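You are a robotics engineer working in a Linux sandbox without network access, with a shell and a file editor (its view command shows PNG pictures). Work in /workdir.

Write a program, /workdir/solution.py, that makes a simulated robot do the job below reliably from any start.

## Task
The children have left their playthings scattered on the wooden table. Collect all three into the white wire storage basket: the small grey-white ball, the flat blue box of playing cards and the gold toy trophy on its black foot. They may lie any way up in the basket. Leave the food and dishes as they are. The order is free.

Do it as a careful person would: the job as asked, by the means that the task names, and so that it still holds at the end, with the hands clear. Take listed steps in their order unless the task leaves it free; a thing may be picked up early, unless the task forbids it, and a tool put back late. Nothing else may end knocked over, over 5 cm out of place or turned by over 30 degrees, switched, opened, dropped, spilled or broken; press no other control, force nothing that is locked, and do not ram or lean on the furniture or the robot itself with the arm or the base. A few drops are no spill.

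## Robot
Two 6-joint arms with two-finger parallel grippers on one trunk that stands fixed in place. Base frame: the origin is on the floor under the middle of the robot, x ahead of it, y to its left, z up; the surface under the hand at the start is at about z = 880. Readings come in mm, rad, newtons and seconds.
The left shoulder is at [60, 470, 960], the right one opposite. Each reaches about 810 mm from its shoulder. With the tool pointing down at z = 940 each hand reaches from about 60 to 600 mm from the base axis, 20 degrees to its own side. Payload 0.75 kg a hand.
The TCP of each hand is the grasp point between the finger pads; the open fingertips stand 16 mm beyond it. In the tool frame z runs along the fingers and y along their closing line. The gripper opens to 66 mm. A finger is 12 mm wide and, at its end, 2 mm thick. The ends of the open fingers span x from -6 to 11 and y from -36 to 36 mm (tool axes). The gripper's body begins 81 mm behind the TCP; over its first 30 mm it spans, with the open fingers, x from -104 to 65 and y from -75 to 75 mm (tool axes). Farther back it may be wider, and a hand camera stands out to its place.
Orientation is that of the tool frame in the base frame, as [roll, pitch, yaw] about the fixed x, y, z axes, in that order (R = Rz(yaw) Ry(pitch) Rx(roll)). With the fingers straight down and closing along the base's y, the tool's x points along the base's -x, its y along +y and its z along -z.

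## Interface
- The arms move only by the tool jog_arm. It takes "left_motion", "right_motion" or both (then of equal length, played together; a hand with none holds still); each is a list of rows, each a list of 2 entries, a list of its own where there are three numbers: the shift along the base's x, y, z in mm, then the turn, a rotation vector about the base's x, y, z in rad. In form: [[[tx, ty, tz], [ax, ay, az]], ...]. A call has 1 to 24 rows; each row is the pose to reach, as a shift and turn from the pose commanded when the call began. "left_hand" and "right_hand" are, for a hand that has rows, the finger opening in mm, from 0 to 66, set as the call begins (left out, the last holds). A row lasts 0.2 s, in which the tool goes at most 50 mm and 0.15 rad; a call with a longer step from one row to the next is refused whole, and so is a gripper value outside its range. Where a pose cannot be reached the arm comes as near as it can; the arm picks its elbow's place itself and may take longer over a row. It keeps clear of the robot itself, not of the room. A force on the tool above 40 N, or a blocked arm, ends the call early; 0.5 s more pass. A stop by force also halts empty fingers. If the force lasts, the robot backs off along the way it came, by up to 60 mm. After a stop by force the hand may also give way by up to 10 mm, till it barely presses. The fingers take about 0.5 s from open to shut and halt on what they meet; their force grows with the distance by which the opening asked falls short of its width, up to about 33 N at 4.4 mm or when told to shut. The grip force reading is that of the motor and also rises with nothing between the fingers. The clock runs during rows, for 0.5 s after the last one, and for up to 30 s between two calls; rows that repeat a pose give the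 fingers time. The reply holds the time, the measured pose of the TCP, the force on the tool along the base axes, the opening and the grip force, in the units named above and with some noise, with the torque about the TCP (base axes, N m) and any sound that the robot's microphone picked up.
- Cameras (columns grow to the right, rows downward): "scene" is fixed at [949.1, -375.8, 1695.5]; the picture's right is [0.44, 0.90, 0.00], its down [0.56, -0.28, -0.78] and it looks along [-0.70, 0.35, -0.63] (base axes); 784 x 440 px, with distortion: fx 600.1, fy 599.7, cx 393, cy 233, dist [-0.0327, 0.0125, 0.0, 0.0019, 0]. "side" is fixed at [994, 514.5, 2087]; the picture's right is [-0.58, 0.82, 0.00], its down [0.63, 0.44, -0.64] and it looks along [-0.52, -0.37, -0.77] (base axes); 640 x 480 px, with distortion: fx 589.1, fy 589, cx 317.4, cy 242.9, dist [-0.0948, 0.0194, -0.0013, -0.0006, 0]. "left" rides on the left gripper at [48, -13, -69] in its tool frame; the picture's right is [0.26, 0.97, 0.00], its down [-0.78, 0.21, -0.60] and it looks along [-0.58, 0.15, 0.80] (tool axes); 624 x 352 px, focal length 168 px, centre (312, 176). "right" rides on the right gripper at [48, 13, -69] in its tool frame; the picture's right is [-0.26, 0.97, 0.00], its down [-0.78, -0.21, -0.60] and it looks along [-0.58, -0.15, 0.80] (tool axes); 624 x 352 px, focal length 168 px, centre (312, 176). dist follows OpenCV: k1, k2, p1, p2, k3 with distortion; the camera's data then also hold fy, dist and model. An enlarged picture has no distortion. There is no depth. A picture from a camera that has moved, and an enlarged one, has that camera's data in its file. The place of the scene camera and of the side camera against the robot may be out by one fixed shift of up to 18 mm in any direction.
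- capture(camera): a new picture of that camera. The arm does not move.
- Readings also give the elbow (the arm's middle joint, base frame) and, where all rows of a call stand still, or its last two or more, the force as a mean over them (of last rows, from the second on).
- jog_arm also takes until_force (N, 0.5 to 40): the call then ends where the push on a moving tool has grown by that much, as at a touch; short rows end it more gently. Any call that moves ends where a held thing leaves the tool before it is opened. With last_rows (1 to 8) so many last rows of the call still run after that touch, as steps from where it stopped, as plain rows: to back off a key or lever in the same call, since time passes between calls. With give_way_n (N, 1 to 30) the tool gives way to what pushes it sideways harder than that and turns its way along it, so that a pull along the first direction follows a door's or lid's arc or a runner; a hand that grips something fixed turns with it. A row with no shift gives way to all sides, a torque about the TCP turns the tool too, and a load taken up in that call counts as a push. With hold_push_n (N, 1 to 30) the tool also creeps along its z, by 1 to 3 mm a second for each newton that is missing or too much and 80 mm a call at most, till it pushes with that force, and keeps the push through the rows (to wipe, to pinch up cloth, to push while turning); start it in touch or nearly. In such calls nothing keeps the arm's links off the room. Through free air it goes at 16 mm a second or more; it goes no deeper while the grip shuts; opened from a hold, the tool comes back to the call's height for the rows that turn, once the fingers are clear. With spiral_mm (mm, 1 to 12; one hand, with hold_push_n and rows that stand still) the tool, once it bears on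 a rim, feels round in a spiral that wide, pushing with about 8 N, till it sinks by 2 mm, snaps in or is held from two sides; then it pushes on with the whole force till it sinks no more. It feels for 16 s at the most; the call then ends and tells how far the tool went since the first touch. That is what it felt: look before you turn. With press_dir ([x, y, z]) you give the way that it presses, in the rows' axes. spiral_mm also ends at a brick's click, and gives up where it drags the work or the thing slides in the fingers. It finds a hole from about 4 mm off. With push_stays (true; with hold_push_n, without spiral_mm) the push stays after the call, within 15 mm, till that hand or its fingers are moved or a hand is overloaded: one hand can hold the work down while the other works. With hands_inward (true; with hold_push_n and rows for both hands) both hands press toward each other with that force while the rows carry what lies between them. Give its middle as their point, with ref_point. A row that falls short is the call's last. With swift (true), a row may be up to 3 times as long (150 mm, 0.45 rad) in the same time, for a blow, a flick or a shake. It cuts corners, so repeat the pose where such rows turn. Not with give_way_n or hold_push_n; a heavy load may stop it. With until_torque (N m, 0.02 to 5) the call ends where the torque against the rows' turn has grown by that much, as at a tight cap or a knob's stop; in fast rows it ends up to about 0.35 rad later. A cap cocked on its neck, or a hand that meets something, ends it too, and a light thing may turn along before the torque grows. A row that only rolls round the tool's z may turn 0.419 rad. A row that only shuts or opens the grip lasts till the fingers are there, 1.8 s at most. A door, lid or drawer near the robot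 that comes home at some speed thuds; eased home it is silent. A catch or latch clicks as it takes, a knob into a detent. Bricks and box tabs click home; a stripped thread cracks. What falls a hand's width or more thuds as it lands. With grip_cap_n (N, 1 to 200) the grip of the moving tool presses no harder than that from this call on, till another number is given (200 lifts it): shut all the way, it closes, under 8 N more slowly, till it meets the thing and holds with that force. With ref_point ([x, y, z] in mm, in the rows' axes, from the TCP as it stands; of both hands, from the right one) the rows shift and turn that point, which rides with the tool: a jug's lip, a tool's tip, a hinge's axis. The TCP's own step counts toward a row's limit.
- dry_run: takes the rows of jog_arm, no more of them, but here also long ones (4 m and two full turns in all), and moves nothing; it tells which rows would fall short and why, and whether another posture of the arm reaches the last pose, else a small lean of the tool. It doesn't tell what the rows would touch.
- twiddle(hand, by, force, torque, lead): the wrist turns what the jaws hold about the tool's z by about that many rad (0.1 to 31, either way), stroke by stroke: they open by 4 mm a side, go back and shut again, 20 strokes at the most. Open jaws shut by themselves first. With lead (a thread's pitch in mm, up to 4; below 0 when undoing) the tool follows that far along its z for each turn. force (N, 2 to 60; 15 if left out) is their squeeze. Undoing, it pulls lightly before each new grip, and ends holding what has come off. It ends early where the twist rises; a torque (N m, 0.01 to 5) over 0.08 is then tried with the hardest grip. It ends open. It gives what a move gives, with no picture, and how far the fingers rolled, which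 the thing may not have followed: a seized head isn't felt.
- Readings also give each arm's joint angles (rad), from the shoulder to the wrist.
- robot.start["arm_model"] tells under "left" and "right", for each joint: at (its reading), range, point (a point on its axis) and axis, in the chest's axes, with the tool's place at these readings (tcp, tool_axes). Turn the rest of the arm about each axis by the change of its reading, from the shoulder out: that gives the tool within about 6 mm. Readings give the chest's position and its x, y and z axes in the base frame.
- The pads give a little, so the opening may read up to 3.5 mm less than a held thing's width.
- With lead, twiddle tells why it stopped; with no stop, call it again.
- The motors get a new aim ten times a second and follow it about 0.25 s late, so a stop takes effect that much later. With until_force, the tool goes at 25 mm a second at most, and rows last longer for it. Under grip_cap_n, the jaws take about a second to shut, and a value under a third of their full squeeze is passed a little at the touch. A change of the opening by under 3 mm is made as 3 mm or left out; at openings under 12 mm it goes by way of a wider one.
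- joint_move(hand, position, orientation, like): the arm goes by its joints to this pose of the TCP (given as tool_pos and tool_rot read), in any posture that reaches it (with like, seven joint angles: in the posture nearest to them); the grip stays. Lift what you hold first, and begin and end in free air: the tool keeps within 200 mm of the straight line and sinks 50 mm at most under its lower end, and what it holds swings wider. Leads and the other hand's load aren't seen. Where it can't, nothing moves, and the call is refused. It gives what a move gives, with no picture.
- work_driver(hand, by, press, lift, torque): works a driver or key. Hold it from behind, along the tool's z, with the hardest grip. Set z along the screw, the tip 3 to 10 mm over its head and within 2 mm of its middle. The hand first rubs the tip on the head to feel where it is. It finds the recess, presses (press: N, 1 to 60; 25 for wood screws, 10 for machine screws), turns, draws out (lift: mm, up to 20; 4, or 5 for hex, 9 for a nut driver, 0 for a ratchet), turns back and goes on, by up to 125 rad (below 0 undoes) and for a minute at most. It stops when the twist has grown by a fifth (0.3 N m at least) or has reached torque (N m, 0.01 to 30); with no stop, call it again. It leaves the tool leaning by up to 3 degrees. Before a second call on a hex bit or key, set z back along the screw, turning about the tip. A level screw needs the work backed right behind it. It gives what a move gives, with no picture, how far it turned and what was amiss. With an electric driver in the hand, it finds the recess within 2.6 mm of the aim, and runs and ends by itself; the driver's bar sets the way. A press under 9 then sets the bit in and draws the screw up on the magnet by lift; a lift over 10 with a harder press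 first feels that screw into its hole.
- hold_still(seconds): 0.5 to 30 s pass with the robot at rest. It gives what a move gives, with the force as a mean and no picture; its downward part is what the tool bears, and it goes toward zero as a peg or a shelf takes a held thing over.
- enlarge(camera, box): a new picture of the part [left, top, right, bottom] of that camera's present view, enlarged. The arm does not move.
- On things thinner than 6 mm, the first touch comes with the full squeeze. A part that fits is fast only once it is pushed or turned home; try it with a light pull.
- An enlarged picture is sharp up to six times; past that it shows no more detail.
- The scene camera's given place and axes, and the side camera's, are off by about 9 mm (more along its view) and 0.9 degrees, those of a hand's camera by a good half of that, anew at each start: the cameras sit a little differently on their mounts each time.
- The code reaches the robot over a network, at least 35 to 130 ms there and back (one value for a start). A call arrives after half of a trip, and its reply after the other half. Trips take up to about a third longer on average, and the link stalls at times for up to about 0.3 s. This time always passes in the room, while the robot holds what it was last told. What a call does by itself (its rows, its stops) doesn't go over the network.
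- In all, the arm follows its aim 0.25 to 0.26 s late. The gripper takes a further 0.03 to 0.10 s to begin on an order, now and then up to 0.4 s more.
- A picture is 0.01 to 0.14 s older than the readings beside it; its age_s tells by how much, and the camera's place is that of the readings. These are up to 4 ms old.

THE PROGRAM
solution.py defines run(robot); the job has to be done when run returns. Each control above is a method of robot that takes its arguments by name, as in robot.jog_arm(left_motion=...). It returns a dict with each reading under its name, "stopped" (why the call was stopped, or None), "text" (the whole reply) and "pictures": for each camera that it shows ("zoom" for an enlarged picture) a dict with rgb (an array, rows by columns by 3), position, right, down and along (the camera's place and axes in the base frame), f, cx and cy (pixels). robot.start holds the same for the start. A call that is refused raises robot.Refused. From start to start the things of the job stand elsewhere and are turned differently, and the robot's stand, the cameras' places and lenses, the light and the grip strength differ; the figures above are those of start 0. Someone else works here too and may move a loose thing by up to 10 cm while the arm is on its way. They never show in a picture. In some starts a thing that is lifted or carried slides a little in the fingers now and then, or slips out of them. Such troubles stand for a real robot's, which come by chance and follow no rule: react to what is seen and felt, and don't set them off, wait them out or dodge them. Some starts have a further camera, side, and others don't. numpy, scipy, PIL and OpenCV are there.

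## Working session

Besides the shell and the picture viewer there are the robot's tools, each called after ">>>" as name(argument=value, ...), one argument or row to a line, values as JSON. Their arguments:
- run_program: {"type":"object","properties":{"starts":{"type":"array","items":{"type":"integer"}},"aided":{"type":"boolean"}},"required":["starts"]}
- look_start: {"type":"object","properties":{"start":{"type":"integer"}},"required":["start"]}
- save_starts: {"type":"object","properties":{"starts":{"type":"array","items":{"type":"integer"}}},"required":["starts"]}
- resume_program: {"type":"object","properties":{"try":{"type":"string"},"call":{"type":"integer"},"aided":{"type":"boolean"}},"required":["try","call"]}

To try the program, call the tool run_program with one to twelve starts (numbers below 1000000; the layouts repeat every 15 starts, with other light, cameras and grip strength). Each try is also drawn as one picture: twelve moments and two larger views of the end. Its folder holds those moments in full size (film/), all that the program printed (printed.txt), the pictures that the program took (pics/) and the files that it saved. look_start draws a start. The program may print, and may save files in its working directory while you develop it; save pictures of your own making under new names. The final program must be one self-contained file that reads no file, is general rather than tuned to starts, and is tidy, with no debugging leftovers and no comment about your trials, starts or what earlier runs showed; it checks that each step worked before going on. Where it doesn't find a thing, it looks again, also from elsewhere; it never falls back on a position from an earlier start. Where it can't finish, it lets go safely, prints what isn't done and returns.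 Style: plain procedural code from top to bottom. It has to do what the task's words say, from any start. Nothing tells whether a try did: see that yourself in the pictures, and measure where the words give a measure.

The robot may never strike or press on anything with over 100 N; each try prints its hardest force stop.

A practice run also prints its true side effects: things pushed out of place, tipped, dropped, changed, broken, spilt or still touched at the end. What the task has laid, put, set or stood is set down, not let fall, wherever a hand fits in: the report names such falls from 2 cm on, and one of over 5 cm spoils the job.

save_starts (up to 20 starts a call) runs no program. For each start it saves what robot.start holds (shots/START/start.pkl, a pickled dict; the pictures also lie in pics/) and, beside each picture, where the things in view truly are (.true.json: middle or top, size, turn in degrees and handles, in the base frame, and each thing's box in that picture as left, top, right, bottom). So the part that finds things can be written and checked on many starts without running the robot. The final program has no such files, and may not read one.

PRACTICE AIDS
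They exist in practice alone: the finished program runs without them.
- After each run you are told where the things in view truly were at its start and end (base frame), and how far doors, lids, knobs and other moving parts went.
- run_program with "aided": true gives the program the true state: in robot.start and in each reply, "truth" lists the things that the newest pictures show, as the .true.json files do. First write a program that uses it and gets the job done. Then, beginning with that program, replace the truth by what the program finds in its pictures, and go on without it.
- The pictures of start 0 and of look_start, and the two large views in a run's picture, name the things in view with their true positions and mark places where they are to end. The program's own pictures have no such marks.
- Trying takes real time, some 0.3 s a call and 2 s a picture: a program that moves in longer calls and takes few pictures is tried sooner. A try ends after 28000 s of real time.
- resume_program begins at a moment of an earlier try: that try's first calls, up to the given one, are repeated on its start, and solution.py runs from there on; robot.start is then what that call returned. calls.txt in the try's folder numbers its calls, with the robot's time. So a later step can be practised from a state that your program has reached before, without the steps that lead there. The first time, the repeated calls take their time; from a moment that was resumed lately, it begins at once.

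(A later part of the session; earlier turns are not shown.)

```bash
cd /workdir && cat p2.py p3.py
```

```text
# ---------------------------------------------------------------- searching the table

def top_view(view, image, height):
    """The image as it falls on the level plane at this height over the table."""
    return sample(image, pixels(view, np.dstack([GRID, np.full(GRID.shape[:2], TABLE + height)])))


def colour_classes(view):
    """Masks of the pixels that have the table's colour, and each toy's, judged against the table."""
    red, green, blue = np.moveaxis(np.log(blur(view["rgb"], 0.8) + 4), -1, 0)
    cool = blue - red
    wooden = (cool < -0.35) & (cool > -1.3) & (green < red) & (green > red - 0.45) & (red > 4.3) & (view["clear"] > 0)
    table = (top_view(view, wooden, 0) > 0.99) & WITHIN_REACH
    if table.sum() < 200:
        return None
    cool, warm, light = (v - np.median(top_view(view, v, 0)[table]) for v in (cool, red - green, red))
    classes = {
        "wood": (cool > -0.4) & (cool < 0.16) & (np.abs(warm) < 0.14) & (light > -1.0),
        "blue": (cool > 1.2) & (light > -3.2),
        "grey": (cool > 0.18) & (cool < 0.9) & (light > -0.9),
        "gold": np.clip(-2.5 * cool - 0.6, 0, 1) * (warm < 0.4) * (light > -1.9),
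        "black": light < -1.3,
    }
    return {key: mask * view["clear"] for key, mask in classes.items()}


def patterns(name):
    """Each way in which a toy can rest: its pose over the origin, the turns worth trying, its colours, and points around it."""
    if name == "ball":
        return [(frame(position=[0, 0, 31]), [0], [("grey", np.r_[ring(10, 0, 6), ring(22, 0, 12)])], ring(58, 0, 24))]
    if name == "box":
        face = [("blue", lattice(np.linspace(-38, 38, 6), np.linspace(-25, 25, 5), [0]))]
        around = np.r_[lattice([-60, 60], np.linspace(-30, 30, 5), [0]), lattice(np.linspace(-45, 45, 7), [-48, 48], [0])]
        return [(frame(rotation, [0, 0, height]), range(0, 180, 12), face, around) for rotation, height in
                ((np.eye(3), BOX_HALF[2]), (turn(x=np.pi / 2), BOX_HALF[1]), (turn(y=np.pi / 2), BOX_HALF[0]))]
    cup = np.r_[ring(3, -25, 4), ring(5, 5, 4), ring(14, 35, 6), ring(16, 60, 6)]
    upright = [("gold", cup), ("black", ring(20, -62, 12))]
    lying_cup = np.r_[lattice([0], [0], [-35, -25, -15, -5, 5]), lattice([0], [-16, 0, 16], [30, 48, 66])]
    lying = [("gold", lying_cup), ("black", lattice([0], [-20, -10, 0, 10, 20], [-68, -58]))]
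    return [(frame(position=[0, 0, 75]), [0], upright, ring(56, -60, 24)),
            (frame(turn(y=np.pi / 2), [0, 0, 30]), range(0, 360, 15), lying, lattice([0], [-52, 52], range(-70, 71, 20)))]


def coverage(layer, points):
    """For each cell, the mean of layer(height) over these points, with the cell as their origin."""
    total = np.zeros(GRID.shape[:2], np.float32)
    for (i, j), height in zip(np.round(points[:, :2] / CELL).astype(int) + MARGIN, np.round(points[:, 2] / 5) * 5):
        total += layer(height)[i:i + total.shape[0], j:j + total.shape[1]]
    return total / len(points)


def layers(view, image):
    """A function that gives the image's top view, with a margin, for a height, and keeps what it has worked out."""
    kept = {}

    def layer(height):
        if height not in kept:
            kept[height] = np.pad(top_view(view, image, height), MARGIN)
        return kept[height]
    return layer


def best_cell(score, resting):
    cell = np.unravel_index(score.argmax(), score.shape)
    return float(score[cell]), shifted(resting, [*GRID[cell], TABLE])


def search_toy(views, name, weight, doubted=()):
    """A score of up to 1 a picture, and the pose at which the pictures look most like the toy.

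    Each cell counts by its weight, and less near a pose at which a close look has failed to show the toy.
    """
    colours = [{key: layers(view, mask) for key, mask in view["classes"].items()} for view in views if view["classes"]]
    results = []
    for resting, yaws, parts, around in patterns(name):
        trust = weight * np.prod([np.where(norm(GRID - pose[:2, 3], axis=-1) < 30, 0.6, 1) for pose in doubted
                                  if abs(pose[2, :3] @ resting[2, :3]) > 0.7], 0)
        for yaw in yaws:
            pose = frame(turn(z=yaw * DEGREE)) @ resting
            score = np.zeros(GRID.shape[:2])
            for colour in colours:
                inside = np.prod([0.1 + 0.9 * coverage(colour[key], apply(pose, points)) for key, points in parts], 0)
                outside = coverage(colour["wood"], apply(pose, around)) - coverage(colour[parts[0][0]], apply(pose, around))
                score += inside * np.clip(0.35 + 0.65 * outside, 0, 1)
                score -= 0.6 * coverage(colour["wood"], apply(pose, parts[-1][1])) ** 2
            results.append(best_cell(score * trust, pose))
    return max(results, key=lambda result: result[0])


def search_basket(view):
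    """The basket's pose as one wide picture shows it, and the share of its wires that were met."""
    wires = edge_map(edge_feature(view, "basket"), "basket") * view["clear"]
    layer = layers(view, blur(wires, 2) - blur(wires, 7))
    level = basket_wires()
    level = level[level[:, 5] == 0, :3][::2]
    guesses = []
    for yaw in np.arange(0, 360, 4) * DEGREE:
        pose = frame(turn(z=yaw))
        guesses.append(best_cell(coverage(layer, apply(pose, level)) * WITHIN_REACH, pose))
    pose = max(guesses, key=lambda guess: guess[0])[1]
    fits = [fit_thing(view, "basket", pose @ frame(turn(z=yaw)), spread_of(1, 2, 8, 8)) for yaw in (0, np.pi)]
    return max(fits, key=lambda fit: fit[1] * fit[2])


# ---------------------------------------------------------------- the arms

def shoulder(hand):
    return np.array([60.0, 470.0 * SIDE[hand], 960.0])


def joint_angles(hand, pose):
    """Waist, shoulder, elbow and three wrist angles for tool poses; a stretched arm where they are too far."""
    x, y, z = np.moveaxis(pose[..., :3, 3] - HAND_LENGTH * pose[..., :3, 2] - shoulder(hand), -1, 0)
    waist = np.arctan2(y, x)
    bend = np.arccos(np.clip((x * x + y * y + z * z - UPPER_ARM ** 2 - FOREARM ** 2) / (2 * UPPER_ARM * FOREARM), -1, 1))
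    lean = np.arctan2(np.hypot(x, y), z) - np.arctan2(FOREARM * np.sin(bend), UPPER_ARM + FOREARM * np.cos(bend))
    m = turn(y=-lean - bend) @ turn(z=-waist) @ pose[..., :3, :3]
    return np.stack([waist, lean, bend, np.arctan2(m[..., 1, 2], m[..., 0, 2]), np.arccos(np.clip(m[..., 2, 2], -1, 1)),
                     np.arctan2(m[..., 2, 1], -m[..., 2, 0])], -1)


def tool_pose(hand, angles):
    waist, lean, bend, twist, pitch, roll = np.moveaxis(angles, -1, 0)
    upper = turn(z=waist) @ turn(y=lean)
    fore = upper @ turn(y=bend)
    tool = fore @ turn(z=twist) @ turn(y=pitch) @ turn(z=roll)
    return frame(tool, shoulder(hand) + UPPER_ARM * upper[..., 2] + FOREARM * fore[..., 2] + HAND_LENGTH * tool[..., 2])


def reachable(hand, pose):
    angles = joint_angles(hand, pose)
    return ((angles > JOINT_LOW) & (angles < JOINT_HIGH)).all(-1)


def pointing(yaw, tilt):
    """The tool's axes with the fingers down, tilted away from the hand's camera and then turned."""
    return turn(z=yaw) @ turn(y=-np.asarray(tilt)) @ np.diag([-1.0, 1.0, -1.0])


def read_pose(reply, hand):
    return frame(Rotation.from_euler("xyz", reply[hand + "_tool_rot"]).as_matrix(), reply[hand + "_tool_pos"])


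def read_angles(state, hand):
    return joint_angles(hand, read_pose(state["reply"], hand))


def tool_now(state, hand):
    """Where the fingers truly are: each joint stands off its reading by a fixed angle."""
    return tool_pose(hand, read_angles(state, hand) + state[hand]["offsets"]) @ state[hand]["pads"]


def way_between(hand, start, goal, step):
    """Poses along the straight line to the goal, turned as the joints would turn them."""
    angles = joint_angles(hand, np.array([start, goal]))
    count = int(max(norm(goal[:3, 3] - start[:3, 3]) / step, np.abs(angles[1] - angles[0]).max() * 250 / step)) + 1
    poses = tool_pose(hand, np.linspace(*angles, count + 1))
    poses[:, :3, 3] = np.linspace(start[:3, 3], goal[:3, 3], count + 1)
    poses[-1] = goal
    return poses[1:]


def joint_lag(arm, angles):
    """How far each soft joint rests from its command after it has risen (row 0) and fallen (row 1)."""
    reach = UPPER_ARM * np.sin(angles[1]) + FOREARM * np.sin(angles[1] + angles[2])
    sag = np.array([0, 0.0046 * (reach - 255), 0.45, 0, 0, 0])
    friction = 0.9 * np.array([0.12, 0.25 + 0.0019 * reach, 0.55, 0.2, 0.3, 0.15])
    return np.array([sag - friction, sag + friction]) * DEGREE + arm["lag"]


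def move(state, hand, goals, step=25.0, free=True):
    """Take the fingers through these poses, with the joints' sag and friction made up for.

    A free move is one that touches nothing; it teaches the lag of the joints. Returns False if the move was stopped.
    """
    arm = state[hand]
    path = [tool_now(state, hand)]
    for goal in goals:
        path.extend(way_between(hand, path[-1], goal, step))
    wanted = joint_angles(hand, np.array(path) @ inv(arm["pads"])) - arm["offsets"]
    at, aim, run = wanted[0], joint_angles(hand, arm["command"]), np.zeros(6)
    commands = [arm["command"]]
    for angles in wanted[1:]:
        change = np.where(np.abs(angles - at) > 0.07 * DEGREE, angles - at, 0)
        lag = joint_lag(arm, angles)
        aim = np.select([change > 0, change < 0], [angles - lag[0], angles - lag[1]], aim)
        at, run = at + change, np.where(change * run < 0, 0, run) + change
        command = tool_pose(hand, aim)
        jump = vector_of(inv(commands[-1]) @ command)
        count = int(max(norm(jump[:3]) / 0.14, norm(jump[3:]) / 45)) + 1
        commands.extend(commands[-1] @ pose_of(np.linspace(0, jump, count + 1)[1:]))
    commands.append(commands[-1])
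    for first in range(1, len(commands), 21):
        base, part = arm["command"], np.array(commands[first:first + 21])
        turns = Rotation.from_matrix(part[:, :3, :3] @ base[:3, :3].T).as_rotvec()
        rows = np.stack([part[:, :3, 3] - base[:3, 3], turns], 1).tolist()
        try:
            state["reply"] = state["robot"].jog_arm(**{hand + "_motion": rows})
        except state["robot"].Refused:
            return False
        if state["reply"]["stopped"]:
            arm["command"] = read_pose(state["reply"], hand)
            return False
        arm["command"] = part[-1]
    if free:
        rose, reached = run > 0, read_angles(state, hand)
        surprise = reached - aim - np.where(rose, *joint_lag(arm, reached))
        surprise = np.clip(surprise, -DEGREE, DEGREE) * (np.abs(reached - wanted[0]) > 0.15 * DEGREE)
        arm["lag"] += surprise * np.where([rose, ~rose], 0.8, 0.4)
    return True


def settle(state, hand, goal, within=1.5):
    """Trim the fingers' place till it is this near to the goal."""
    for _ in range(3):
        if norm(tool_now(state, hand)[:3, 3] - goal[:3, 3]) < within:
            break
        if not move(state, hand, [goal]):
            return False
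    return True


def set_fingers(state, hand, width):
    """Open or shut the fingers where they are, and tell how wide they then stand."""
    rows = [[[0, 0, 0], [0, 0, 0]]] * 4
    state["reply"] = state["robot"].jog_arm(**{hand + "_motion": rows, hand + "_hand": width})
    return state["reply"][hand + "_width"]


def holds(state, hand):
    return 10 < state["reply"][hand + "_width"] < 65


# ---------------------------------------------------------------- cameras

def view_of(state, camera, picture=None):
    """A picture of this camera (or none yet) with the camera's true pose."""
    picture = picture or state["robot"].start["pictures"][camera]
    if camera not in SIDE:
        return make_view(picture, state["fixed"][camera])
    tool = tool_now(state, camera)
    return make_view(picture, tool @ state[camera]["camera"], tool, state["reply"][camera + "_width"])


def look(state, camera):
    view = view_of(state, camera, state["robot"].capture(camera=camera)["pictures"][camera])
    view["classes"] = colour_classes(view)
    return view


def look_closely(state, camera, points):
    """An enlarged picture that takes in these points."""
    wide = view_of(state, camera)
    size = np.array(wide["rgb"].shape[1::-1], float)
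    where = np.clip(pixels(wide, points), 0, size)
    part = size * np.clip((np.ptp(where, axis=0) / size).max(), 0.2, 0.95)
    corner = np.clip((where.min(0) + where.max(0) - part) / 2, 0, size - part)
    box = np.r_[corner, corner + part].round().astype(int).tolist()
    return view_of(state, camera, state["robot"].enlarge(camera=camera, box=box)["pictures"]["zoom"])


def calibrate_camera(state, hand):
    """Find how the hand's camera truly sits, from where it shows the open fingertips."""
    tool, edges = tool_now(state, hand), finger_outline(state["reply"][hand + "_width"])
    view = look_closely(state, hand, apply(tool, lattice([-25, 22], [-48, 48], [8])))
    view["clear"][:] = 1
    fitted, share, _ = align(view, "fingers", lambda eye: edges, tool, view["pose"][:3, 3], spread_of(0.4, 0.4, 6, 6))
    if share < 0.6:
        return False
    state[hand]["camera"] = inv(fitted) @ view["pose"]
    return True


def calibrate_arms(state, rough, sightings):
    """From sightings of the basket, work out its pose and how far each joint stands off its reading."""
    def unpack(x):
        arms = {hand: (part[:6], shifted(pose_of(part[6:]), PAD_MIDDLE)) for hand, part in zip(SIDE, np.split(x[3:], 2))}
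        return rough @ frame(turn(z=x[0]), [x[1], x[2], 0]), arms

    doubt = np.r_[np.array([1, 0.6, 0.7, 2.5, 2.5, 2.5]) * DEGREE, spread_of(0.3, 0.3, 0.7, 0.7)]
    doubt = np.r_[1.5 * DEGREE, 15, 15, doubt, doubt]

    def misfit(x):
        basket, arms = unpack(x)
        errors = [vector_of(inv(tool_pose(hand, angles + arms[hand][0]) @ arms[hand][1]) @ basket @ inv(seen))
                  for hand, angles, seen in sightings]
        return np.r_[np.ravel(errors / spread_of(0.2, 0.2, 1, 1)), x / doubt]

    state["basket"], arms = unpack(least_squares(misfit, 0 * doubt, x_scale=doubt, loss="soft_l1").x)
    for hand in SIDE:
        state[hand]["offsets"], state[hand]["pads"] = arms[hand]
```

```bash
cd /workdir && cat p4.py
```

```text
# ---------------------------------------------------------------- what is where

def rest(name, pose):
    """How a toy rests: "usual", "over" (a box on a narrow face, a trophy on its side) or "leaning"."""
    up = np.abs(pose[2, :3])
    if name == "ball" or up[2] > 0.98:
        return "usual"
    return "over" if (up[2] < 0.3 if name == "trophy" else up.max() > 0.98) else "leaning"


def basket_cells(state):
    return (np.abs((GRID - state["basket"][:2, 3]) @ state["basket"][:2, :2]) < BASKET_HALF).all(-1)


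def in_basket(state, pose):
    return bool((np.abs((inv(state["basket"]) @ pose)[:2, 3]) < BASKET_HALF).all())


def table_cells(state):
    """The table's top: all that lies between the parts that were seen bare."""
    bare = cv2.morphologyEx(state["bare"].astype(np.uint8), cv2.MORPH_OPEN, np.ones((7, 7)))
    if not bare.any():
        return WITHIN_REACH
    return cv2.fillConvexPoly(bare, cv2.convexHull(cv2.findNonZero(bare)), 1) > 0


def obstacles(state, *leaving_out):
    """Points on the basket and on the toys."""
    things = dict(state["toys"], basket=state["basket"])
    return np.concatenate([apply(pose, surface(name)) for name, pose in things.items()
                           if pose is not None and name not in leaving_out])


def dishes(state):
    """Points over the parts of the table that no camera has seen bare and that no known thing explains."""
    covered = ~state["bare"] & (np.cumsum(state["bare"], 0) > 10) & (GRID[..., 0] < 700)
    for name, pose in state["toys"].items():
        if pose is not None:
            covered &= norm(GRID - pose[:2, 3], axis=-1) > (65 if rest(name, pose) == "usual" else 100)
    covered &= cv2.dilate(basket_cells(state).astype(np.uint8), np.ones((11, 11))) == 0
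    covered = cv2.morphologyEx(covered.astype(np.uint8), cv2.MORPH_OPEN, np.ones((6, 6)))
    places = GRID[::4, ::4][(covered - cv2.erode(covered, np.ones((11, 11))))[::4, ::4] > 0]
    return np.concatenate([np.c_[places, np.full(len(places), TABLE + z)] for z in np.linspace(20, DISH_HEIGHT, 4)])


# ---------------------------------------------------------------- planning

def clearance(poses, points):
    """The least distance of the gripper at these poses from the points and, but for its fingers, from the table."""
    poses = np.reshape(poses, (-1, 4, 4))
    middle, half = GRIPPER.mean(1), np.ptp(GRIPPER, axis=1) / 2
    over_table = apply(poses, middle[2:])[..., 2] - np.abs(poses[:, 2, :3]) @ half[2:].T - TABLE
    local = apply(inv(poses), points).reshape(-1, 3)
    gaps = np.abs(local[(np.abs(local - [-20, 0, -110]) < [125, 115, 170]).all(1), None] - middle) - half
    distances = norm(np.maximum(gaps, 0), axis=-1) + np.minimum(gaps.max(-1), 0)
    return min(distances.min(initial=40), over_table.min())


def spacing(points, others, most=40):
    near = others[norm(others - points.mean(0), axis=1) < 90 + most]
    return norm(points[:, None] - near, axis=-1).min(initial=most)


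def crowding(gap, least=4):
    """The cost of passing at this distance."""
    return max(20 - gap, 0) ** 2 / 8 if gap > least else np.inf


def strain(hand, poses):
    """The cost of the arm's posture, without bound where it cannot be taken."""
    angles = joint_angles(hand, poses)
    cost = 2 * angles[..., 3] ** 2 + 0.4 * angles[..., 5] ** 2 + 100 * np.maximum(0.8 - angles[..., 2], 0) ** 2
    return np.where(reachable(hand, poses), cost, np.inf)


def cheapest(state, costs, further_cost):
    """The least total cost and its index; the further cost is worked out only for those that could still win.

    After setbacks the costs are shaken a little, so that another way is tried.
    """
    costs = costs + np.random.default_rng(state["setbacks"]).random(len(costs)) * 2 * min(state["setbacks"], 4)
    best = (np.inf, None)
    for index in np.argsort(costs)[:4000]:
        if costs[index] >= best[0] - 1:
            break
        total = costs[index] + further_cost(index)
        if total < best[0]:
            best = (total, index)
    return best


def basket_spots(state, hand, name, thing):
    """Places for a toy on the basket's floor or, at a higher cost, on the box that lies there."""
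    spots = lattice(np.arange(-135, 136, 15), [-42.5, -20, 2.5, 25, 47.5], [BASKET_FLOOR, BASKET_FLOOR + 2 * BOX_HALF[2]])
    toward_arm = np.sign((inv(state["basket"]) @ np.r_[shoulder(hand), 1])[0])
    liked = {"ball": 85, "box": 10, "trophy": 115}[name]
    costs = ((spots[:, 0] - toward_arm * liked) / 25) ** 2 + np.abs(spots[:, 1]) / 10
    if name == "trophy" and rest(name, thing) == "usual":
        costs += 40 * np.isin(spots[:, 1], [-20, 25])  # Its foot stands best on two wires of the floor.
    spots, box = apply(state["basket"], spots), state["toys"]["box"]
    stacked = spots[:, 2] > TABLE + BASKET_FLOOR + 1
    on_box = name != "box" and box is not None and rest("box", box) == "usual" and norm(spots - box[:3, 3], axis=1) < 90
    costs[stacked] += np.where(stacked & on_box, 45, np.inf)[stacked]
    return spots[costs < 90], costs[costs < 90], stacked[costs < 90]


def plan_release(state, hand, name, tool, thing):
    """How to set down a toy that rests like this in the tool: the cost, and the tool's poses over the place and at it."""
    spots, spot_costs, stacked = basket_spots(state, hand, name, thing)
    upright = name == "trophy" and rest(name, thing) == "usual"
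    tilts = [0] if upright else [-30, -15, 0, 15, 30] if name == "ball" else [-22, -12, 0, 12, 22]
    spot, yaw, tilt = lattice(range(len(spots)), np.arange(0, 360, 15), tilts).T
    spot, grip, skin = spot.astype(int), inv(tool) @ thing, surface(name)

    def resting(tilt):
        things = frame(turn(z=heading(state["basket"]) + yaw * DEGREE) @ turn(y=-tilt * DEGREE)
                       @ turn(z=-heading(tool)) @ thing[:3, :3], spots[spot])
        return raised(things, -(things[:, 2, :3] @ skin.T).min(1)) @ inv(grip)

    # For reach, the way down may slant along the tool, and the toy may be carried with some more tilt.
    lows, highs, high_costs = resting(tilt), [], []
    lean, rise = lows[:, :2, 2] / lows[:, 2, 2:3], TABLE + CARRY_HEIGHT - spots[spot, 2]
    for sway in (0, 10, 20):
        swayed = resting(tilt + np.where(lows[:, 2, 0] > 0.01, -sway, sway))
        for slant in (0, 0.6, 1.2):
            highs.append(shifted(swayed, np.c_[lean * slant * rise[:, None] + 1.2 * sway * unit(lean), rise]))
            high_costs.append(strain(hand, highs[-1]) + 2 * slant + sway / 6)
    highs, high_costs = np.stack(highs, 1), np.stack(high_costs, 1)
    costs = spot_costs[spot] + strain(hand, lows) + high_costs.min(1) + np.abs(tilt) * (0.02 if name == "ball" else 0.7)
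    costs += 20 * (lows[:, 2, 2] + 0.92) ** 2 + 10 * (lows[:, :3, 1] @ state["basket"][:3, 0]) ** 4
    others, beside_box, chosen = obstacles(state, name), obstacles(state, name, "box"), {}

    def tightness(i, poses):
        cost = crowding(clearance(poses, others))
        near = beside_box if stacked[spot[i]] else others
        return cost if np.isinf(cost) else cost + crowding(min(spacing(apply(pose @ grip, skin), near) for pose in poses), 13)

    def further_cost(i):
        if np.isinf(tightness(i, lows[i:i + 1])):
            return np.inf
        cost, chosen[i] = cheapest(state, high_costs[i], lambda k: tightness(i, way_between(hand, highs[i, k], lows[i], 35)))
        return cost - high_costs[i].min()

    cost, best = cheapest(state, costs, further_cost)
    return (cost, None, None) if best is None else (cost, highs[best, chosen[best]], lows[best])


def grasp_choices(name, thing):
    """Tool poses at which the toy can be held, and their costs."""
    level, tilts, lie = frame(position=thing[:3, 3]), np.arange(-40, 51, 10), rest(name, thing)
    if lie == "leaning" and name == "box":
        return np.zeros((0, 4, 4)), np.zeros(0)
    if lie == "usual" and name == "box":
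        yaw, tilt = lattice([0, 180], tilts).T
        tools = raised(frame(pointing(yaw * DEGREE, tilt * DEGREE)), 3 + 5.5 * np.abs(np.sin(tilt * DEGREE)) - BOX_HALF[2])
        tools[:, :3, 3] -= tools[:, :3, 2] * [12, 16, 16]
        return thing @ tools, ((tilt - 15) / 15) ** 2
    if lie == "usual":
        yaw, tilt = lattice(np.arange(0, 360, 15), tilts).T
        return level @ frame(pointing(yaw * DEGREE, tilt * DEGREE), [0, 0, 57 * (name == "trophy")]), (tilt / 20) ** 2
    # A toy that has fallen over is taken with the fingers closing along its z, or across it at the trophy's stem.
    along_z = np.arctan2(-thing[0, 2], thing[1, 2])
    yaw, tilt = lattice([0, 180], tilts).T
    tools, costs = level @ frame(pointing(along_z + yaw * DEGREE, tilt * DEGREE)), ((tilt - 10) / 15) ** 2
    if name == "box":
        return raised(tools, np.abs(thing[2, :3]) @ BOX_HALF - 20), costs
    foot = backed_off(shifted(tools, -62 * thing[:3, 2]), 30)
    stem = level @ frame(pointing(along_z + (yaw + 90) * DEGREE, tilt * DEGREE), -15 * thing[:3, 2])
    rolled = [stem @ frame(turn(*(roll * DEGREE * thing[:3, 2] @ stem[:, :3, :3]).T)) for roll in (-20, 20)]
    return np.concatenate([stem, *rolled, foot]), np.concatenate([costs, costs + 6, costs + 6, costs + 20])


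def way_in(name, thing, grasp, side):
    """The tool's poses from just over the toy to the grasp.

    The flat box is hardly narrower than the open fingers. So the finger on this side goes down first and nudges the
    box along; that leaves just enough room for the other finger.
    """
    if name != "box" or rest(name, thing) != "usual":
        return np.array([raised(backed_off(grasp, 25), 33), grasp])
    outward = side * grasp[:3, 1]
    tip = apply(grasp, np.array([[0, 33 * side, 16]]))[0]
    rolled = shifted(frame(turn(*(7 * DEGREE * np.cross([0, 0, 1], outward)))), tip) @ shifted(grasp, -tip)
    return np.array([shifted(pose, out * outward + [0, 0, up]) for pose, out, up in
                     ((rolled, 4, 30), (rolled, 4, 12.5), (rolled, -3, 12.5), (rolled, -12, 5), (grasp, -13, 0))])


def way_up(tool):
    """The tool's poses as it lifts a toy: a tilted tool also draws back, away from what made it tilt."""
    back = -tool[:3, 2] * [1, 1, 0] * (tool[2, 2] > -0.9)
    return np.array([shifted(tool, back * min(height, 60) + [0, 0, height]) for height in (25, 60, 120, CARRY_HEIGHT)])


def plan_grasp(state, hand, name):
    """The best grasp from which the toy can also be set down: its cost, its tool pose and the finger that leads."""
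    thing = state["toys"][name]
    grasps, costs = grasp_choices(name, thing)
    costs = np.where(reachable(hand, backed_off(grasps, 110)), costs + strain(hand, grasps), np.inf)
    sides = [-1, 1] if name == "box" else [1]
    others, clutter = obstacles(state, name), dishes(state)
    release_costs = {}

    def further_cost(i):
        grasp, side = grasps[i // len(sides)], sides[i % len(sides)]
        poses = np.r_[way_in(name, thing, grasp, side), backed_off(grasp, [70, 110]), way_up(grasp)]
        cost = crowding(clearance(poses, others)) + crowding(clearance(poses, clutter), -np.inf) / 4
        cost += strain(hand, poses[-1]) / 2
        kind = tuple(grasp[2].round(1))
        if np.isfinite(cost) and kind not in release_costs:
            release_costs[kind] = plan_release(state, hand, name, grasp, thing)[0]
        return cost + release_costs.get(kind, 0) / 2

    cost, best = cheapest(state, np.repeat(costs, len(sides)), further_cost)
    return (cost, None, None) if best is None else (cost, grasps[best // len(sides)], sides[best % len(sides)])


def plan_slide(state, hand, name):
    """How to slide a toy into the open with the shut fingers on its top: the cost, the tool's pose there and the shift."""
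    skin = apply(state["toys"][name], surface(name))
    highest = skin[skin[:, 2] > skin[:, 2].max() - 4]
    top = highest.mean(0) if name == "box" else highest[0]
    others, clutter = obstacles(state, name), dishes(state)
    inland = cv2.distanceTransform(table_cells(state).astype(np.uint8), cv2.DIST_L2, 3) * CELL
    shifts = np.r_[ring(45, 0, 16), ring(80, 0, 16)]
    room = np.array([spacing(skin + shift, np.r_[others, clutter], 80) for shift in shifts])
    tightest = np.array([min(spacing(skin + part * shift, others) for part in (0.25, 0.5, 0.75)) for shift in shifts])
    to_edge = sample(inland, ((top + shifts)[:, :2] - GRID[0, 0])[:, ::-1] / CELL)
    usable = (tightest >= min(spacing(skin, others), 15)) & (to_edge > 45)
    index, yaw, tilt = lattice(range(len(shifts)), np.arange(0, 360, 15), np.arange(-40, 41, 10)).T
    index, tools = index.astype(int), backed_off(frame(pointing(yaw * DEGREE, tilt * DEGREE), top), 16)
    costs = np.where(usable, 80 - room + norm(shifts, axis=1) / 8, np.inf)[index] + (tilt / 20) ** 2
    costs += strain(hand, tools) + strain(hand, shifted(tools, shifts[index])) + strain(hand, backed_off(tools, 110)) / 4

    def further_cost(i):
        poses = np.r_[backed_off(tools[i], [0, 40, 80, 110]), shifted(tools[i], np.outer([0.5, 1], shifts[index[i]]))]
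        return crowding(clearance(poses, others)) + crowding(clearance(poses, clutter), -np.inf) / 4

    cost, best = cheapest(state, costs, further_cost)
    return (cost, None, None) if best is None else (cost, tools[best], shifts[index[best]])


def plan_vantage(state, hand, target):
    """A pose over everything on the table from which the hand's camera has the target in clear view, or None."""
    yaw, tilt, height = lattice(np.arange(-120, 121, 30), np.arange(0, 61, 10), [1110, 1160]).T
    poses = frame(pointing(yaw * DEGREE, tilt * DEGREE), target)
    poses = backed_off(poses, (height - target[2]) / np.cos(tilt * DEGREE))
    best = cheapest(state, strain(hand, poses) + (tilt / 15) ** 2 + (1160 - height) / 50, lambda i: 0)[1]
    return None if best is None else poses[best]


def plan_sighting(state, hand, roll):
    """A pose with about this roll of the wrist from which the hand's camera shows much of the basket."""
    x, y, yaw, tilt = lattice([-90, -30, 30], [100, 180, 260], np.arange(0, 360, 20), [-15, 0, 15, 30]).T
    poses = frame(pointing(yaw * DEGREE, tilt * DEGREE), state["basket"][:3, 3] + np.c_[x, y * SIDE[hand], 0 * x + 250])
    view, wires = view_of(state, hand), apply(state["basket"], basket_wires()[::8, :3])
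    where = pixels(view, apply(tool_now(state, hand) @ inv(poses), wires))
    costs = strain(hand, poses) + 8 * np.abs(joint_angles(hand, poses)[:, 5] - roll) - 25 * sample(view["clear"], where).mean(1)
    return poses[costs.argmin()]
```

```bash
cd /workdir && cat p5.py
```

```text
# ---------------------------------------------------------------- finding things

def levelled(basket):
    return frame(turn(z=heading(basket)), [*basket[:2, 3], TABLE])


def quality(fit):
    return fit[1] * fit[2]


def hands_for(place):
    return sorted(SIDE, key=lambda hand: norm(place - shoulder(hand)))


def travel(state, hand, goal):
    """Take an empty hand to the goal: straight where that is clear, else up over everything, across and down."""
    start, height = tool_now(state, hand), TABLE + BASKET_TOP + 45
    stops = [raised(pose, height - pose[2, 3]) for pose in (start, goal) if pose[2, 3] < height]
    if stops and clearance(way_between(hand, start, goal, 25), np.r_[obstacles(state), dishes(state)]) > 18:
        stops = []
    return move(state, hand, stops + [goal])


def go_home(state, hand):
    """Take the hand clear of everything, to where its camera overlooks its side of the table."""
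    home = frame(pointing(-0.15 * SIDE[hand], 0.3), [300, 390 * SIDE[hand], 1190])
    for _ in range(3):
        if norm(tool_now(state, hand)[:3, 3] - home[:3, 3]) < 30:
            break
        travel(state, hand, home)


def calibrate(state):
    """Bring both arms and all cameras into agreement, with the basket as the common mark. Returns False if that fails."""
    marks = {camera: search_basket(look(state, camera)) for camera in state["fixed"]}
    witness = max(marks, key=lambda camera: quality(marks[camera]))
    found = marks[witness]
    if quality(found) < 0.4:
        found = max((search_basket(look(state, hand)) for hand in SIDE), key=quality)
    if quality(found) < 0.3:
        return False
    state["basket"] = rough = levelled(found[0])
    sightings = []
    for hand in SIDE:
        seated, earlier = calibrate_camera(state, hand), len(sightings)
        for roll in np.array([-1.8, 1.8, 0.0]) * SIDE[hand]:
            travel(state, hand, plan_sighting(state, hand, roll))
            seated = seated or calibrate_camera(state, hand)
            view, tool = look(state, hand), tool_now(state, hand)
            spread = spread_of(3, 3, 14, 6) if len(sightings) == earlier else spread_of(2, 2, 7, 6)
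            basket, share, seen = align(view, "basket", lambda eye: basket_wires(), state["basket"], tool[:3, 3], spread)
            if seated and share > 0.45 and seen > 0.3:
                sightings.append((hand, read_angles(state, hand), inv(tool) @ basket))
                calibrate_arms(state, rough, sightings)
        go_home(state, hand)
        if len(sightings) < earlier + 2:
            return False
    views = {camera: look(state, camera) for camera in marks}
    fits = {camera: fit_thing(views[camera], "basket", marks[camera][0], spread_of(0.3, 1, 5, 2)) for camera in marks}
    if quality(fits[witness]) < 0.6 * quality(marks[witness]) or norm((fits[witness][0] - marks[witness][0])[:3, 3]) > 8:
        return False
    for camera, view in views.items():
        fit = fit_thing(view, "basket", state["basket"], spread_of(1, 1, 18, 10))
        if quality(fit) > 0.4:
            state["fixed"][camera] = state["basket"] @ inv(fit[0]) @ view["pose"]
    return True


def follow_basket(state, views):
    """Note where the basket now stands. Returns True if it has been moved."""
    views = views[:len(state["fixed"])]
    fit = max((fit_thing(view, "basket", state["basket"], spread_of(0.1, 1, 4, 1)) for view in views), key=quality)
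    if quality(fit) < 0.6:
        fit = max([fit] + [search_basket(view) for view in views], key=quality)
    change = inv(state["basket"]) @ levelled(fit[0])
    moved = quality(fit) > 0.4 and norm(change[:2, 3]) + BASKET_HALF[0] * abs(change[1, 0]) > 10
    if moved:
        state["basket"] = levelled(fit[0])
    return moved


def locate(state, views, name, weight):
    """The toy's pose as the pictures show it, or None. A pose that was measured closely is kept while it still fits."""
    measured = state["measured"].get(name)
    if measured is not None:
        weight = weight * np.where(norm(GRID - measured[:2, 3], axis=-1) < 20, 1.4, 1)
    score, pose = search_toy(views, name, weight, state["doubted"][name])
    if score < LEAST_SCORE[name]:
        return None
    pose = raised(pose, BASKET_FLOOR * in_basket(state, pose))
    return measured if measured is not None and norm((pose - measured)[:3, 3]) < 24 else pose


def survey(state, thorough):
    """Look with every camera, if thorough also from several places, and note where everything is."""
    views = [look(state, camera) for camera in [*state["fixed"], *SIDE]]
    follow_basket(state, views)
    for hand in SIDE if thorough else ():
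        for y in (100, 330, 560):
            vantage = plan_vantage(state, hand, np.array([450, y * SIDE[hand], TABLE]))
            if vantage is not None and travel(state, hand, vantage):
                views.append(look(state, hand))
        go_home(state, hand)
    for view in views:
        if view["classes"]:
            state["bare"] |= top_view(view, view["classes"]["wood"], 0) > 0.5
    weight = np.maximum(table_cells(state) * np.where(WITHIN_REACH, 1, 0.6 * thorough), basket_cells(state))
    for name in TOYS:
        state["toys"][name] = locate(state, views, name, weight)


def basket_changed(state, held):
    """Look whether the basket, or a toy in it, has been moved, and note where to."""
    views = [look(state, camera) for camera in [*state["fixed"], *SIDE]]
    inside = [name for name, pose in state["toys"].items() if name != held and pose is not None and in_basket(state, pose)]
    changed = follow_basket(state, views)
    for name in inside:
        pose = locate(state, views, name, basket_cells(state))
        if pose is not None and norm((pose - state["toys"][name])[:2, 3]) > 24:
            state["toys"][name], changed = pose, True
    return changed


def measure(state, hand, name, doubt, tilt=1.0):
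    """Measure a toy's pose with the hand's camera. Returns False if it is not within about doubt of its known place."""
    known = state["toys"][name]
    view = look_closely(state, hand, apply(known, surface(name) + unit(surface(name)) * (8 + 1.5 * doubt)))
    can_turn = name == "box" or rest(name, known) != "usual"
    spread = spread_of(tilt, doubt * 0.7 if can_turn else 0.01, doubt, 2 + tilt)
    pose, share, seen = fit_thing(view, name, known, spread)
    if share < 0.6 or seen < 0.3:
        return False
    state["toys"][name] = state["measured"][name] = pose
    return True


def confirm(state, name):
    """Look at a toy from close by. Returns the hand that has measured it, or None if it is not there."""
    known = state["toys"][name]
    for hand in hands_for(known[:3, 3]):
        vantage = plan_vantage(state, hand, known[:3, 3])
        if vantage is None:
            continue
        if travel(state, hand, vantage) and (measure(state, hand, name, 9) or measure(state, hand, name, 14, 14)):
            return hand
        break
    state["measured"].pop(name, None)
    state["doubted"][name].append(known)
    return None


# ---------------------------------------------------------------- handling

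def pick(state, hand, name, grasp, side):
    """Close in on the toy, measuring it again on the way, and grip it. Returns False, with the hand clear, if that fails."""
    hold = inv(state["toys"][name]) @ grasp
    if not travel(state, hand, backed_off(grasp, 110)) or not measure(state, hand, name, 5):
        return False
    for _ in range(3):
        hover = way_in(name, state["toys"][name], state["toys"][name] @ hold, side)[0]
        if not move(state, hand, [raised(hover, 15), hover], 15) or not measure(state, hand, name, 4):
            break
        thing = state["toys"][name]
        way = way_in(name, thing, thing @ hold, side)
        if norm((way[0] - tool_now(state, hand))[:3, 3]) > 6:
            continue
        if settle(state, hand, way[0]) and move(state, hand, way[1:], 4, free=False) and short_of(state, hand, way[-1]) < 7:
            set_fingers(state, hand, 0)
            if holds(state, hand):
                state["toys"][name] = shifted(thing, (way[-1] - thing @ hold)[:3, 3])
                return True
            set_fingers(state, hand, 66)
        move(state, hand, [raised(tool_now(state, hand), 25)], 8)
        break
    move(state, hand, [backed_off(grasp, 110)], 15)
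    return False


def short_of(state, hand, goal):
    """How far over the goal the fingers have stayed."""
    return tool_now(state, hand)[2, 3] - goal[2, 3]


def carry(state, hand, goals, step=18.0):
    return holds(state, hand) and move(state, hand, goals, step) and holds(state, hand)


def set_down(state, hand, low):
    """Lower the held toy step by step till it rests, let it go and lift the fingers off it."""
    for pose in way_between(hand, tool_now(state, hand), low, 14):
        if not move(state, hand, [pose], 5, free=False) or short_of(state, hand, pose) > 7:
            break
    set_fingers(state, hand, 66)
    released = tool_now(state, hand)
    move(state, hand, [raised(released, 22)], 6)
    return released


def put(state, hand, name):
    """Carry the toy that has just been gripped into the basket; where it finds no way in, put it back."""
    tool, thing = tool_now(state, hand), state["toys"][name]
    rise = way_up(tool)
    state["measured"].pop(name)
    if carry(state, hand, rise[:1], 6) and carry(state, hand, rise[1:]):
        for _ in range(4):
            _, high, low = plan_release(state, hand, name, tool, thing)
            if high is None:
                break
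            if carry(state, hand, [high]) and not basket_changed(state, name):
                way = way_between(hand, high, low, 10)
                near = way[way[:, 2, 3] > low[2, 3] + 35][-1]
                if carry(state, hand, [near], 12) and short_of(state, hand, near) < 10 and not basket_changed(state, name):
                    state["toys"][name] = set_down(state, hand, low) @ inv(tool) @ thing
                    move(state, hand, [way[len(way) // 2]], 15)
                    measure(state, hand, name, 6, 4)
                    move(state, hand, [high], 18)
                    return True
                move(state, hand, [high], 15)
            if not holds(state, hand):
                break
            state["setbacks"] += 1
    if holds(state, hand):
        rise = rise[rise[:, 2, 3] < tool_now(state, hand)[2, 3] + 40]
        if carry(state, hand, rise[::-1]):
            set_down(state, hand, tool)
    if not holds(state, hand):
        set_fingers(state, hand, 66)
    return False


def slide(state, hand, name, tool, shift):
    """Press the shut fingers lightly on the toy and draw it into the open."""
    touch = inv(state["toys"][name]) @ tool
    if not travel(state, hand, backed_off(tool, 110)):
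        return
    if move(state, hand, [backed_off(tool, 40)], 15) and measure(state, hand, name, 5):
        tool = shifted(tool, (state["toys"][name] @ touch - tool)[:3, 3])
        set_fingers(state, hand, 0)
        if move(state, hand, [raised(tool, 12)], 8):
            move(state, hand, [raised(tool, -6), shifted(raised(tool, -6), shift)], 5, free=False)
        move(state, hand, [backed_off(tool_now(state, hand), 40)], 8)
        set_fingers(state, hand, 66)
    move(state, hand, [backed_off(tool_now(state, hand), 70)], 15)


def collect(state, name):
    """One attempt at a toy that lies outside the basket. Where no hand can take it, it is slid to where one can."""
    hands = hands_for(state["toys"][name][:3, 3])
    for planner in (plan_grasp, plan_slide):
        for hand in hands:
            _, tool, how = planner(state, hand, name)
            if tool is None:
                continue
            go_home(state, "left" if hand == "right" else "right")
            if planner is plan_grasp:
                return pick(state, hand, name, tool, how) and put(state, hand, name)
            slide(state, hand, name, tool, how)
            return False
    return False


# ---------------------------------------------------------------- the job

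def new_state(robot):
    state = {"robot": robot, "reply": robot.start, "bare": np.zeros(GRID.shape[:2], bool), "setbacks": 0,
             "toys": dict.fromkeys(TOYS), "measured": {}, "doubted": {name: [] for name in TOYS}}
    pictures = robot.start["pictures"]
    state["fixed"] = {camera: given_pose(picture) for camera, picture in pictures.items() if camera not in SIDE}
    for hand in SIDE:
        tool = read_pose(robot.start, hand)
        state[hand] = {"command": tool, "lag": np.zeros((2, 6)), "offsets": np.zeros(6), "pads": frame(position=PAD_MIDDLE),
                       "camera": inv(tool) @ given_pose(pictures[hand])}
    return state


def is_collected(state, name):
    """Whether the latest survey shows the toy in the basket, just where a close look has shown it."""
    pose = state["toys"][name]
    return pose is not None and pose is state["measured"].get(name) and in_basket(state, pose)


def run(robot):
    state = new_state(robot)
    for _ in range(3):
        if calibrate(state):
            break
        for hand in SIDE:
            go_home(state, hand)
    else:
        print("Not done: the basket could not be located, so no toy has been moved.")
        return

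    attempts, lost = dict.fromkeys(TOYS, 0), False
    while True:
        survey(state, lost)
        left = [name for name in TOYS if not is_collected(state, name)]
        worth_trying = [name for name in left if attempts[name] < 7]
        if not worth_trying:
            break
        name = min(worth_trying, key=lambda name: attempts[name] // 5)
        attempts[name] += 1
        lost = state["toys"][name] is None or confirm(state, name) is None
        done = not lost and (in_basket(state, state["toys"][name]) or collect(state, name))
        state["setbacks"] = 0 if done else state["setbacks"] + 1
        for hand in SIDE:
            go_home(state, hand)
    print("Not done: not seen in the basket: " + ", ".join(left) if left else "All three toys are in the basket.")
```

```bash
cd /workdir && cat wrap.py && cat rep.sh && cat bulk.py && cat brep.sh && cat tmp/t4.py && cat sub.py && cat dev.py && ls runs | tail -20
```

```text
"""dev wrapper: logs what core does"""
import sys,pickle,time,traceback; sys.path.insert(0,'/workdir')
import numpy as np, cv2
import core as K
from tools import draw,grid,save
np.set_printoptions(suppress=True,precision=1,linewidth=200)
NAMES={'ball':'dryer ball','box':'playing card box','trophy':'trophy','basket':'freezer basket'}
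LOG=[];IMS=[];TR={};OUT=open('log.txt','w');S={}
def say(*a): print(*a,file=OUT,flush=True)
def vec(T):
    v=K.vector_of(T); v[:3]/=K.DEGREE; return v
def desc(T): return 'None' if T is None else f"({T[0,3]:.0f},{T[1,3]:.0f},{T[2,3]:.0f} y{np.degrees(K.heading(T)):.0f} t{np.degrees(np.arcsin(-T[2,0])):.0f} u{T[2,2]:.2f})"
def tru(n):
    t=TR.get(NAMES[n]); return '' if not t else f"[true {[int(v) for v in t['centre']]} y{t.get('yaw')} t{t.get('tilt','')}]"
class Proxy:
    def __init__(s,r): s.r=r; s.start=r.start; s.Refused=r.Refused; s.n=0; s.note(r.start)
    def note(s,x):
        for t in x.get('truth') or []:
            o=TR.get(t['name']); TR[t['name']]=t
            if o and np.linalg.norm(np.subtract(o['centre'],t['centre']))>12 and NAMES.get(S.get('held'))!=t['name']: say('   MOVED',s.n,t['name'],o['centre'],t['centre'])
    def __getattr__(s,k):
        def f(**a):
            try: x=getattr(s.r,k)(**a)
            except s.Refused as e: say('   REFUSED',e); raise
            s.n+=1; s.note(x)
            if x.get('stopped'): say('   STOP',s.n,str(x['stopped'])[:150])
            return x
        return f
def wrap(name,after,before=None):
    f=getattr(K,name,None)
    if f is None: return
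    def g(*a,**k):
        if before: before(*a,**k)
        t=time.time(); r=f(*a,**k); S['dt']=time.time()-t; after(r,*a,**k); return r
    setattr(K,name,g)
def slim(v): return {k:x for k,x in v.items() if k!='classes'}
def a_align(r,view,name,edges,pose,pivot,spread):
    P,q,seen=r; d=vec(P@np.linalg.inv(pose)); d[3:]=P[:3,3]-pose[:3,3]
    if not(name=='basket' and 'dist' in view and (q<.5 or S.get('cal'))): say(f'  #{S["p"].n} fit {name} q{q:.2f} seen{seen:.2f} d{d} {desc(P)}',tru(name) if name in NAMES else '')
    if name not in('fingers','basket') or q<.5 and 'dist' not in view:
        im=draw(K,view,edges(K.apply(np.linalg.inv(P),view['pose'][None,:3,3])[0]),P); cv2.putText(im,f'{S["p"].n} {name} {q:.2f}',(5,25),0,.8,(0,255,0),2); IMS.append(im)
    if name!='basket' or not S.get('cal'): LOG.append(('fit',name,slim(view),pose,pivot,spread,r,dict(TR)))
def a_move(r,state,hand,goals,step=25,free=True,**k):
    e=(K.tool_now(state,hand)-goals[-1])[:3,3]; rp=state['reply']; F=np.array(rp[hand+"_wrist_force"])
    S['F']=max(S.get('F',0),np.linalg.norm(F))
    if step<25 or not r or np.linalg.norm(e)>8: say(f'  #{S["p"].n} {hand[0]} mv {desc(goals[-1])} e{e} F{F.round()} w{rp[hand+"_width"]}','' if r else 'STOPPED',tru(S['held']) if S.get('held') else '')
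def a_search(r,views,name,*a,**k):
    say(f' search {name} {r[0]:.2f} {desc(r[1])}',tru(name))
    if len(LOG)==0 or LOG[-1][0]!='search': LOG.append(('search',[slim(w) for w in views],dict(TR)))
def a_put(r,s,h,n): S['held']=None; say(f'PUT {n}',r,desc(s['toys'][n]),tru(n))
def a_cal(r,s): S['cal']=r; say('CAL',r,s['left']['offsets']/K.DEGREE,s['right']['offsets']/K.DEGREE,desc(s.get('basket')),tru('basket'))
def go(robot,fn=None):
    wrap('align',a_align); wrap('move',a_move); wrap('search_toy',a_search)
    wrap('set_fingers',lambda r,s,h,w,**k: say(f'  #{S["p"].n} {h[0]} fingers {w} -> {r} grip {s["reply"][h+"_grip_force"]}'))
    for p in('plan_grasp','plan_slide'): wrap(p,lambda r,s,h,n,p=p: say(f' {p} {h} {n} cost {r[0]:.0f} {desc(r[1])} {r[2]} {S["dt"]:.1f}s'))
    wrap('pick',lambda r,s,h,n,*a: say(f'PICK {n}',r)); wrap('put',a_put,lambda s,h,n:S.update(held=n))
    wrap('confirm',lambda r,s,n: say(f'CONFIRM {n}',r)); wrap('slide',lambda r,s,h,n,*a: say(f'SLIDE {n}',tru(n)))
    wrap('basket_changed',lambda r,*a: r and say('BASKET CHANGED')); wrap('follow_basket',lambda r,s,v: r and say('BASKET MOVED',desc(s['basket']),tru('basket')))
    wrap('calibrate',a_cal,lambda s:S.update(cal=False)); wrap('survey',lambda r,s,t:None,lambda s,t:say('SURVEY',t))
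    S['p']=Proxy(robot)
    try: (fn or K.run)(S['p'])
    except Exception: say(traceback.format_exc()); raise
    finally:
        say('END maxF',round(S.get('F',0)))
        pickle.dump(LOG,open('log.pkl','wb'))
        if IMS: save('fits.png',grid(IMS[:24],4,468,264))
# short digest of runs: sh rep.sh 013
for d in /workdir/runs/$1*; do echo "$(basename $d): $(grep -E 'PICK|PUT|CAL|SLIDE|STOP |MOVED|CHANGED|REFUSED|Error|None$|END|SURVEY True' $d/log.txt | sed -E 's/^(CAL|PUT \w+) (True|False).*/\1 \2/; s/ True//; s/^ +//; s/; the commanded.*//; s/\.0//g' | tr '\n' ';') $(cat $d/printed.txt | tail -1)"; done
import sys; sys.path.insert(0,'/workdir')
import wrap, pickle, numpy as np
from wrap import K,say
from numpy.linalg import inv,norm
def exp(robot,N=18):
    s=K.new_state(robot); K.calibrate(s); K.survey(s,False); rng=np.random.default_rng(3); h='left'; res=[]
    s['toys']['ball']=None; home=s['toys']['box'][:2,3].copy(); home[0]=max(home[0],385)
    K.plan_release=lambda *a:(0,None,None)
    for k in range(N):
        t=wrap.TR['playing card box']
        if t['centre'][2]>893 or t['centre'][2]<880: say('BULK stop',t); break
        s['toys']['box']=K.frame(K.turn(z=np.radians(t['yaw']+90)),t['centre']); s['setbacks']=k+1
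        _,g,side=K.plan_grasp(s,h,'box')
        if g is None: say('BULK none'); break
        c0=np.array(t['centre']); ok=K.pick(s,h,'box',g,side); t=wrap.TR['playing card box']; T=K.tool_now(s,h); w=s['reply']['left_width']
        say('BULK',k,ok,w,'tilt',round(np.degrees(np.arcsin(-g[2,0]))),'side',side,'moved',np.array(t['centre'])-c0,'t',t['tilt'],'call',wrap.S['p'].n)
        if ok and w>55:
            B=s['toys']['box']; best=None
            for _ in range(40):
                B2=K.frame(K.turn(z=rng.uniform(-1,1))@B[:3,:3],[*(home+rng.uniform(-15,15,2)),B[2,3]]); T2=B2@inv(B)@T
                if np.isfinite(K.strain(h,T2)) and K.clearance(K.way_between(h,K.raised(T,15),K.raised(T2,15),20),K.obstacles(s,'box'))>15: best=T2; break
            T2=T if best is None else best
            K.move(s,h,[K.raised(T,12),K.raised(T2,12),T2],14)
        K.set_fingers(s,h,66); K.move(s,h,[K.raised(K.tool_now(s,h),20),K.backed_off(K.raised(K.tool_now(s,h),20),90)],14); K.look(s,h)
def go(robot): wrap.go(robot,exp)
for d in /workdir/runs/$1*; do grep BULK $d/log.txt | awk -v d=$(basename $d) '$3=="True"&&$4>55{n++;next} $2!="stop"{bad=bad" | "$0} END{print d,n" ok",bad}'; done
import sys,time; sys.path.insert(0,'/workdir')
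from tools import *
import core as K
from multiprocessing import Pool
def desc(T): return f"({T[0,3]:.0f},{T[1,3]:.0f},{T[2,3]:.0f} y{np.degrees(K.heading(T)):.0f} t{np.degrees(np.arcsin(-T[2,0])):.0f})"
def state(i):
    t=truth(i); P=lambda n,d=0:K.frame(K.turn(z=np.radians(t[n]['yaw']+d)),t[n]['centre'])
    s={'setbacks':0,'toys':{'box':P('playing card box',90),'trophy':P('trophy'),'ball':P('dryer ball')},'basket':K.shifted(P('freezer basket',90),[0,0,-85])}
    s['bare']=(K.GRID[...,0]>290)&(K.GRID[...,0]<555)&(abs(K.GRID[...,1])<650); return s
def job(i):
    s=state(i); out=[]; t0=time.time()
    for n in K.TOYS:
        h='right' if n=='ball' else 'left'
        c,g,side=K.plan_grasp(s,h,n)
        if g is None:
            c,T,sh=K.plan_slide(s,h,n); out.append(f'{n} NONE slide {c:.0f} {T is not None and desc(T)} {sh}')
            if T is None: continue
            s['toys'][n]=K.shifted(s['toys'][n],sh); c,g,side=K.plan_grasp(s,h,n)
            if g is None: continue
        c2,hi,lo=K.plan_release(s,h,n,g,s['toys'][n]); s['toys'][n]=lo@np.linalg.inv(g)@s['toys'][n]
        out.append(f"{n[:2]} {c:.0f} {desc(g)[-9:]}>{c2:.0f} {desc(lo)[-9:]} u{(np.linalg.inv(s['basket'])@s['toys'][n])[:2,3].round()} b{K.joint_angles(h,hi)[2]:.2f}")
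    return ' | '.join([str(i),f'{time.time()-t0:.0f}s',*out])
if __name__=='__main__':
    with Pool(2) as p: print('\n'.join(p.map(job,range(15))))
def sub(f,a,b):
    s=open(f).read(); assert s.count(a)==1,(f,a,s.count(a)); open(f,'w').write(s.replace(a,b))
import sys,pickle,time,importlib; sys.path.insert(0,'/workdir')
import numpy as np, cv2
np.set_printoptions(suppress=True,precision=1,linewidth=200)
import core as K
def tr(r,name):
    for t in r.get('truth') or []:
        if t['name']==name: return t
def base_state(robot):
    s={'robot':robot,'reply':robot.start,'fixed':{},'sightings':[]}
    for h in K.SIDE:
        T=K.read_pose(robot.start,h)
        s[h]=dict(command=T,lag=np.zeros((2,6)),misread=np.eye(4),adrift=False,camera=np.linalg.inv(T)@K.given_pose(robot.start['pictures'][h]))
    for c,p in robot.start['pictures'].items():
        if c not in K.SIDE: s['fixed'][c]=K.given_pose(p)
    return s
def vec(T): 
    v=K.vector_of(T); v[:3]/=K.DEGREE; return v
def level(P): return K.frame(K.turn(z=np.arctan2(P[1,0],P[0,0])),[*P[:2,3],880])
def prepare(robot,log):
    s=base_state(robot)
    fits={c:K.search_basket(K.view_of(s,c)) for c in s['fixed']}
    s['basket']=s['rough basket']=level(fits['scene'][0])
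    for h in K.SIDE:
        c0=s[h]['camera']; ok=K.calibrate_camera(s,h); print(h,'cal',ok,vec(s[h]['camera']@np.linalg.inv(c0)))
        sg=K.SIDE[h]; B=s['basket'][:3,3]
        for k,goal in enumerate((K.frame(K.pointing(-sg*1.0,0.45),[B[0]-70,B[1]+sg*230,1170]),K.frame(K.pointing(-sg*.15,0.35),[310,sg*390,1180]))):
            K.move(s,h,[goal]); print(' err',(K.tool_now(s,h)-goal)[:3,3],K.reachable(h,goal))
            v=K.look(s,h); T=K.tool_now(s,h)
            P,q,seen=K.align(v,'basket',lambda e:K.basket_wires(),s['basket'],T[:3,3],K.spread_of(2.5,2.5,14,5) if k==0 else K.spread_of(1,1,4,4))
            print(' basket',round(q,2),round(seen,2),vec(np.linalg.inv(s['basket'])@P))
            if q>.5: s['sightings'].append((h,K.read_pose(s['reply'],h),np.linalg.inv(T)@P)); K.calibrate_arms(s)
            log.append((h,k,v,T))
    for c in fits: s['fixed'][c]=s['basket']@np.linalg.inv(fits[c][0])@s['fixed'][c]
    print('E',vec(s['left']['misread']),vec(s['right']['misread']),'basket',s['basket'][:2,3],tr(robot.start,'freezer basket') and tr(robot.start,'freezer basket')['centre'])
    return s
011_start13
011_start2
011_start3
011_start4
011_start6
012_start0
012_start6
012_start9
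013_start0
013_start1
013_start13
013_start2
014_start11
014_start14
014_start2
014_start9
015_start11
015_start14
015_start2
015_start5
```

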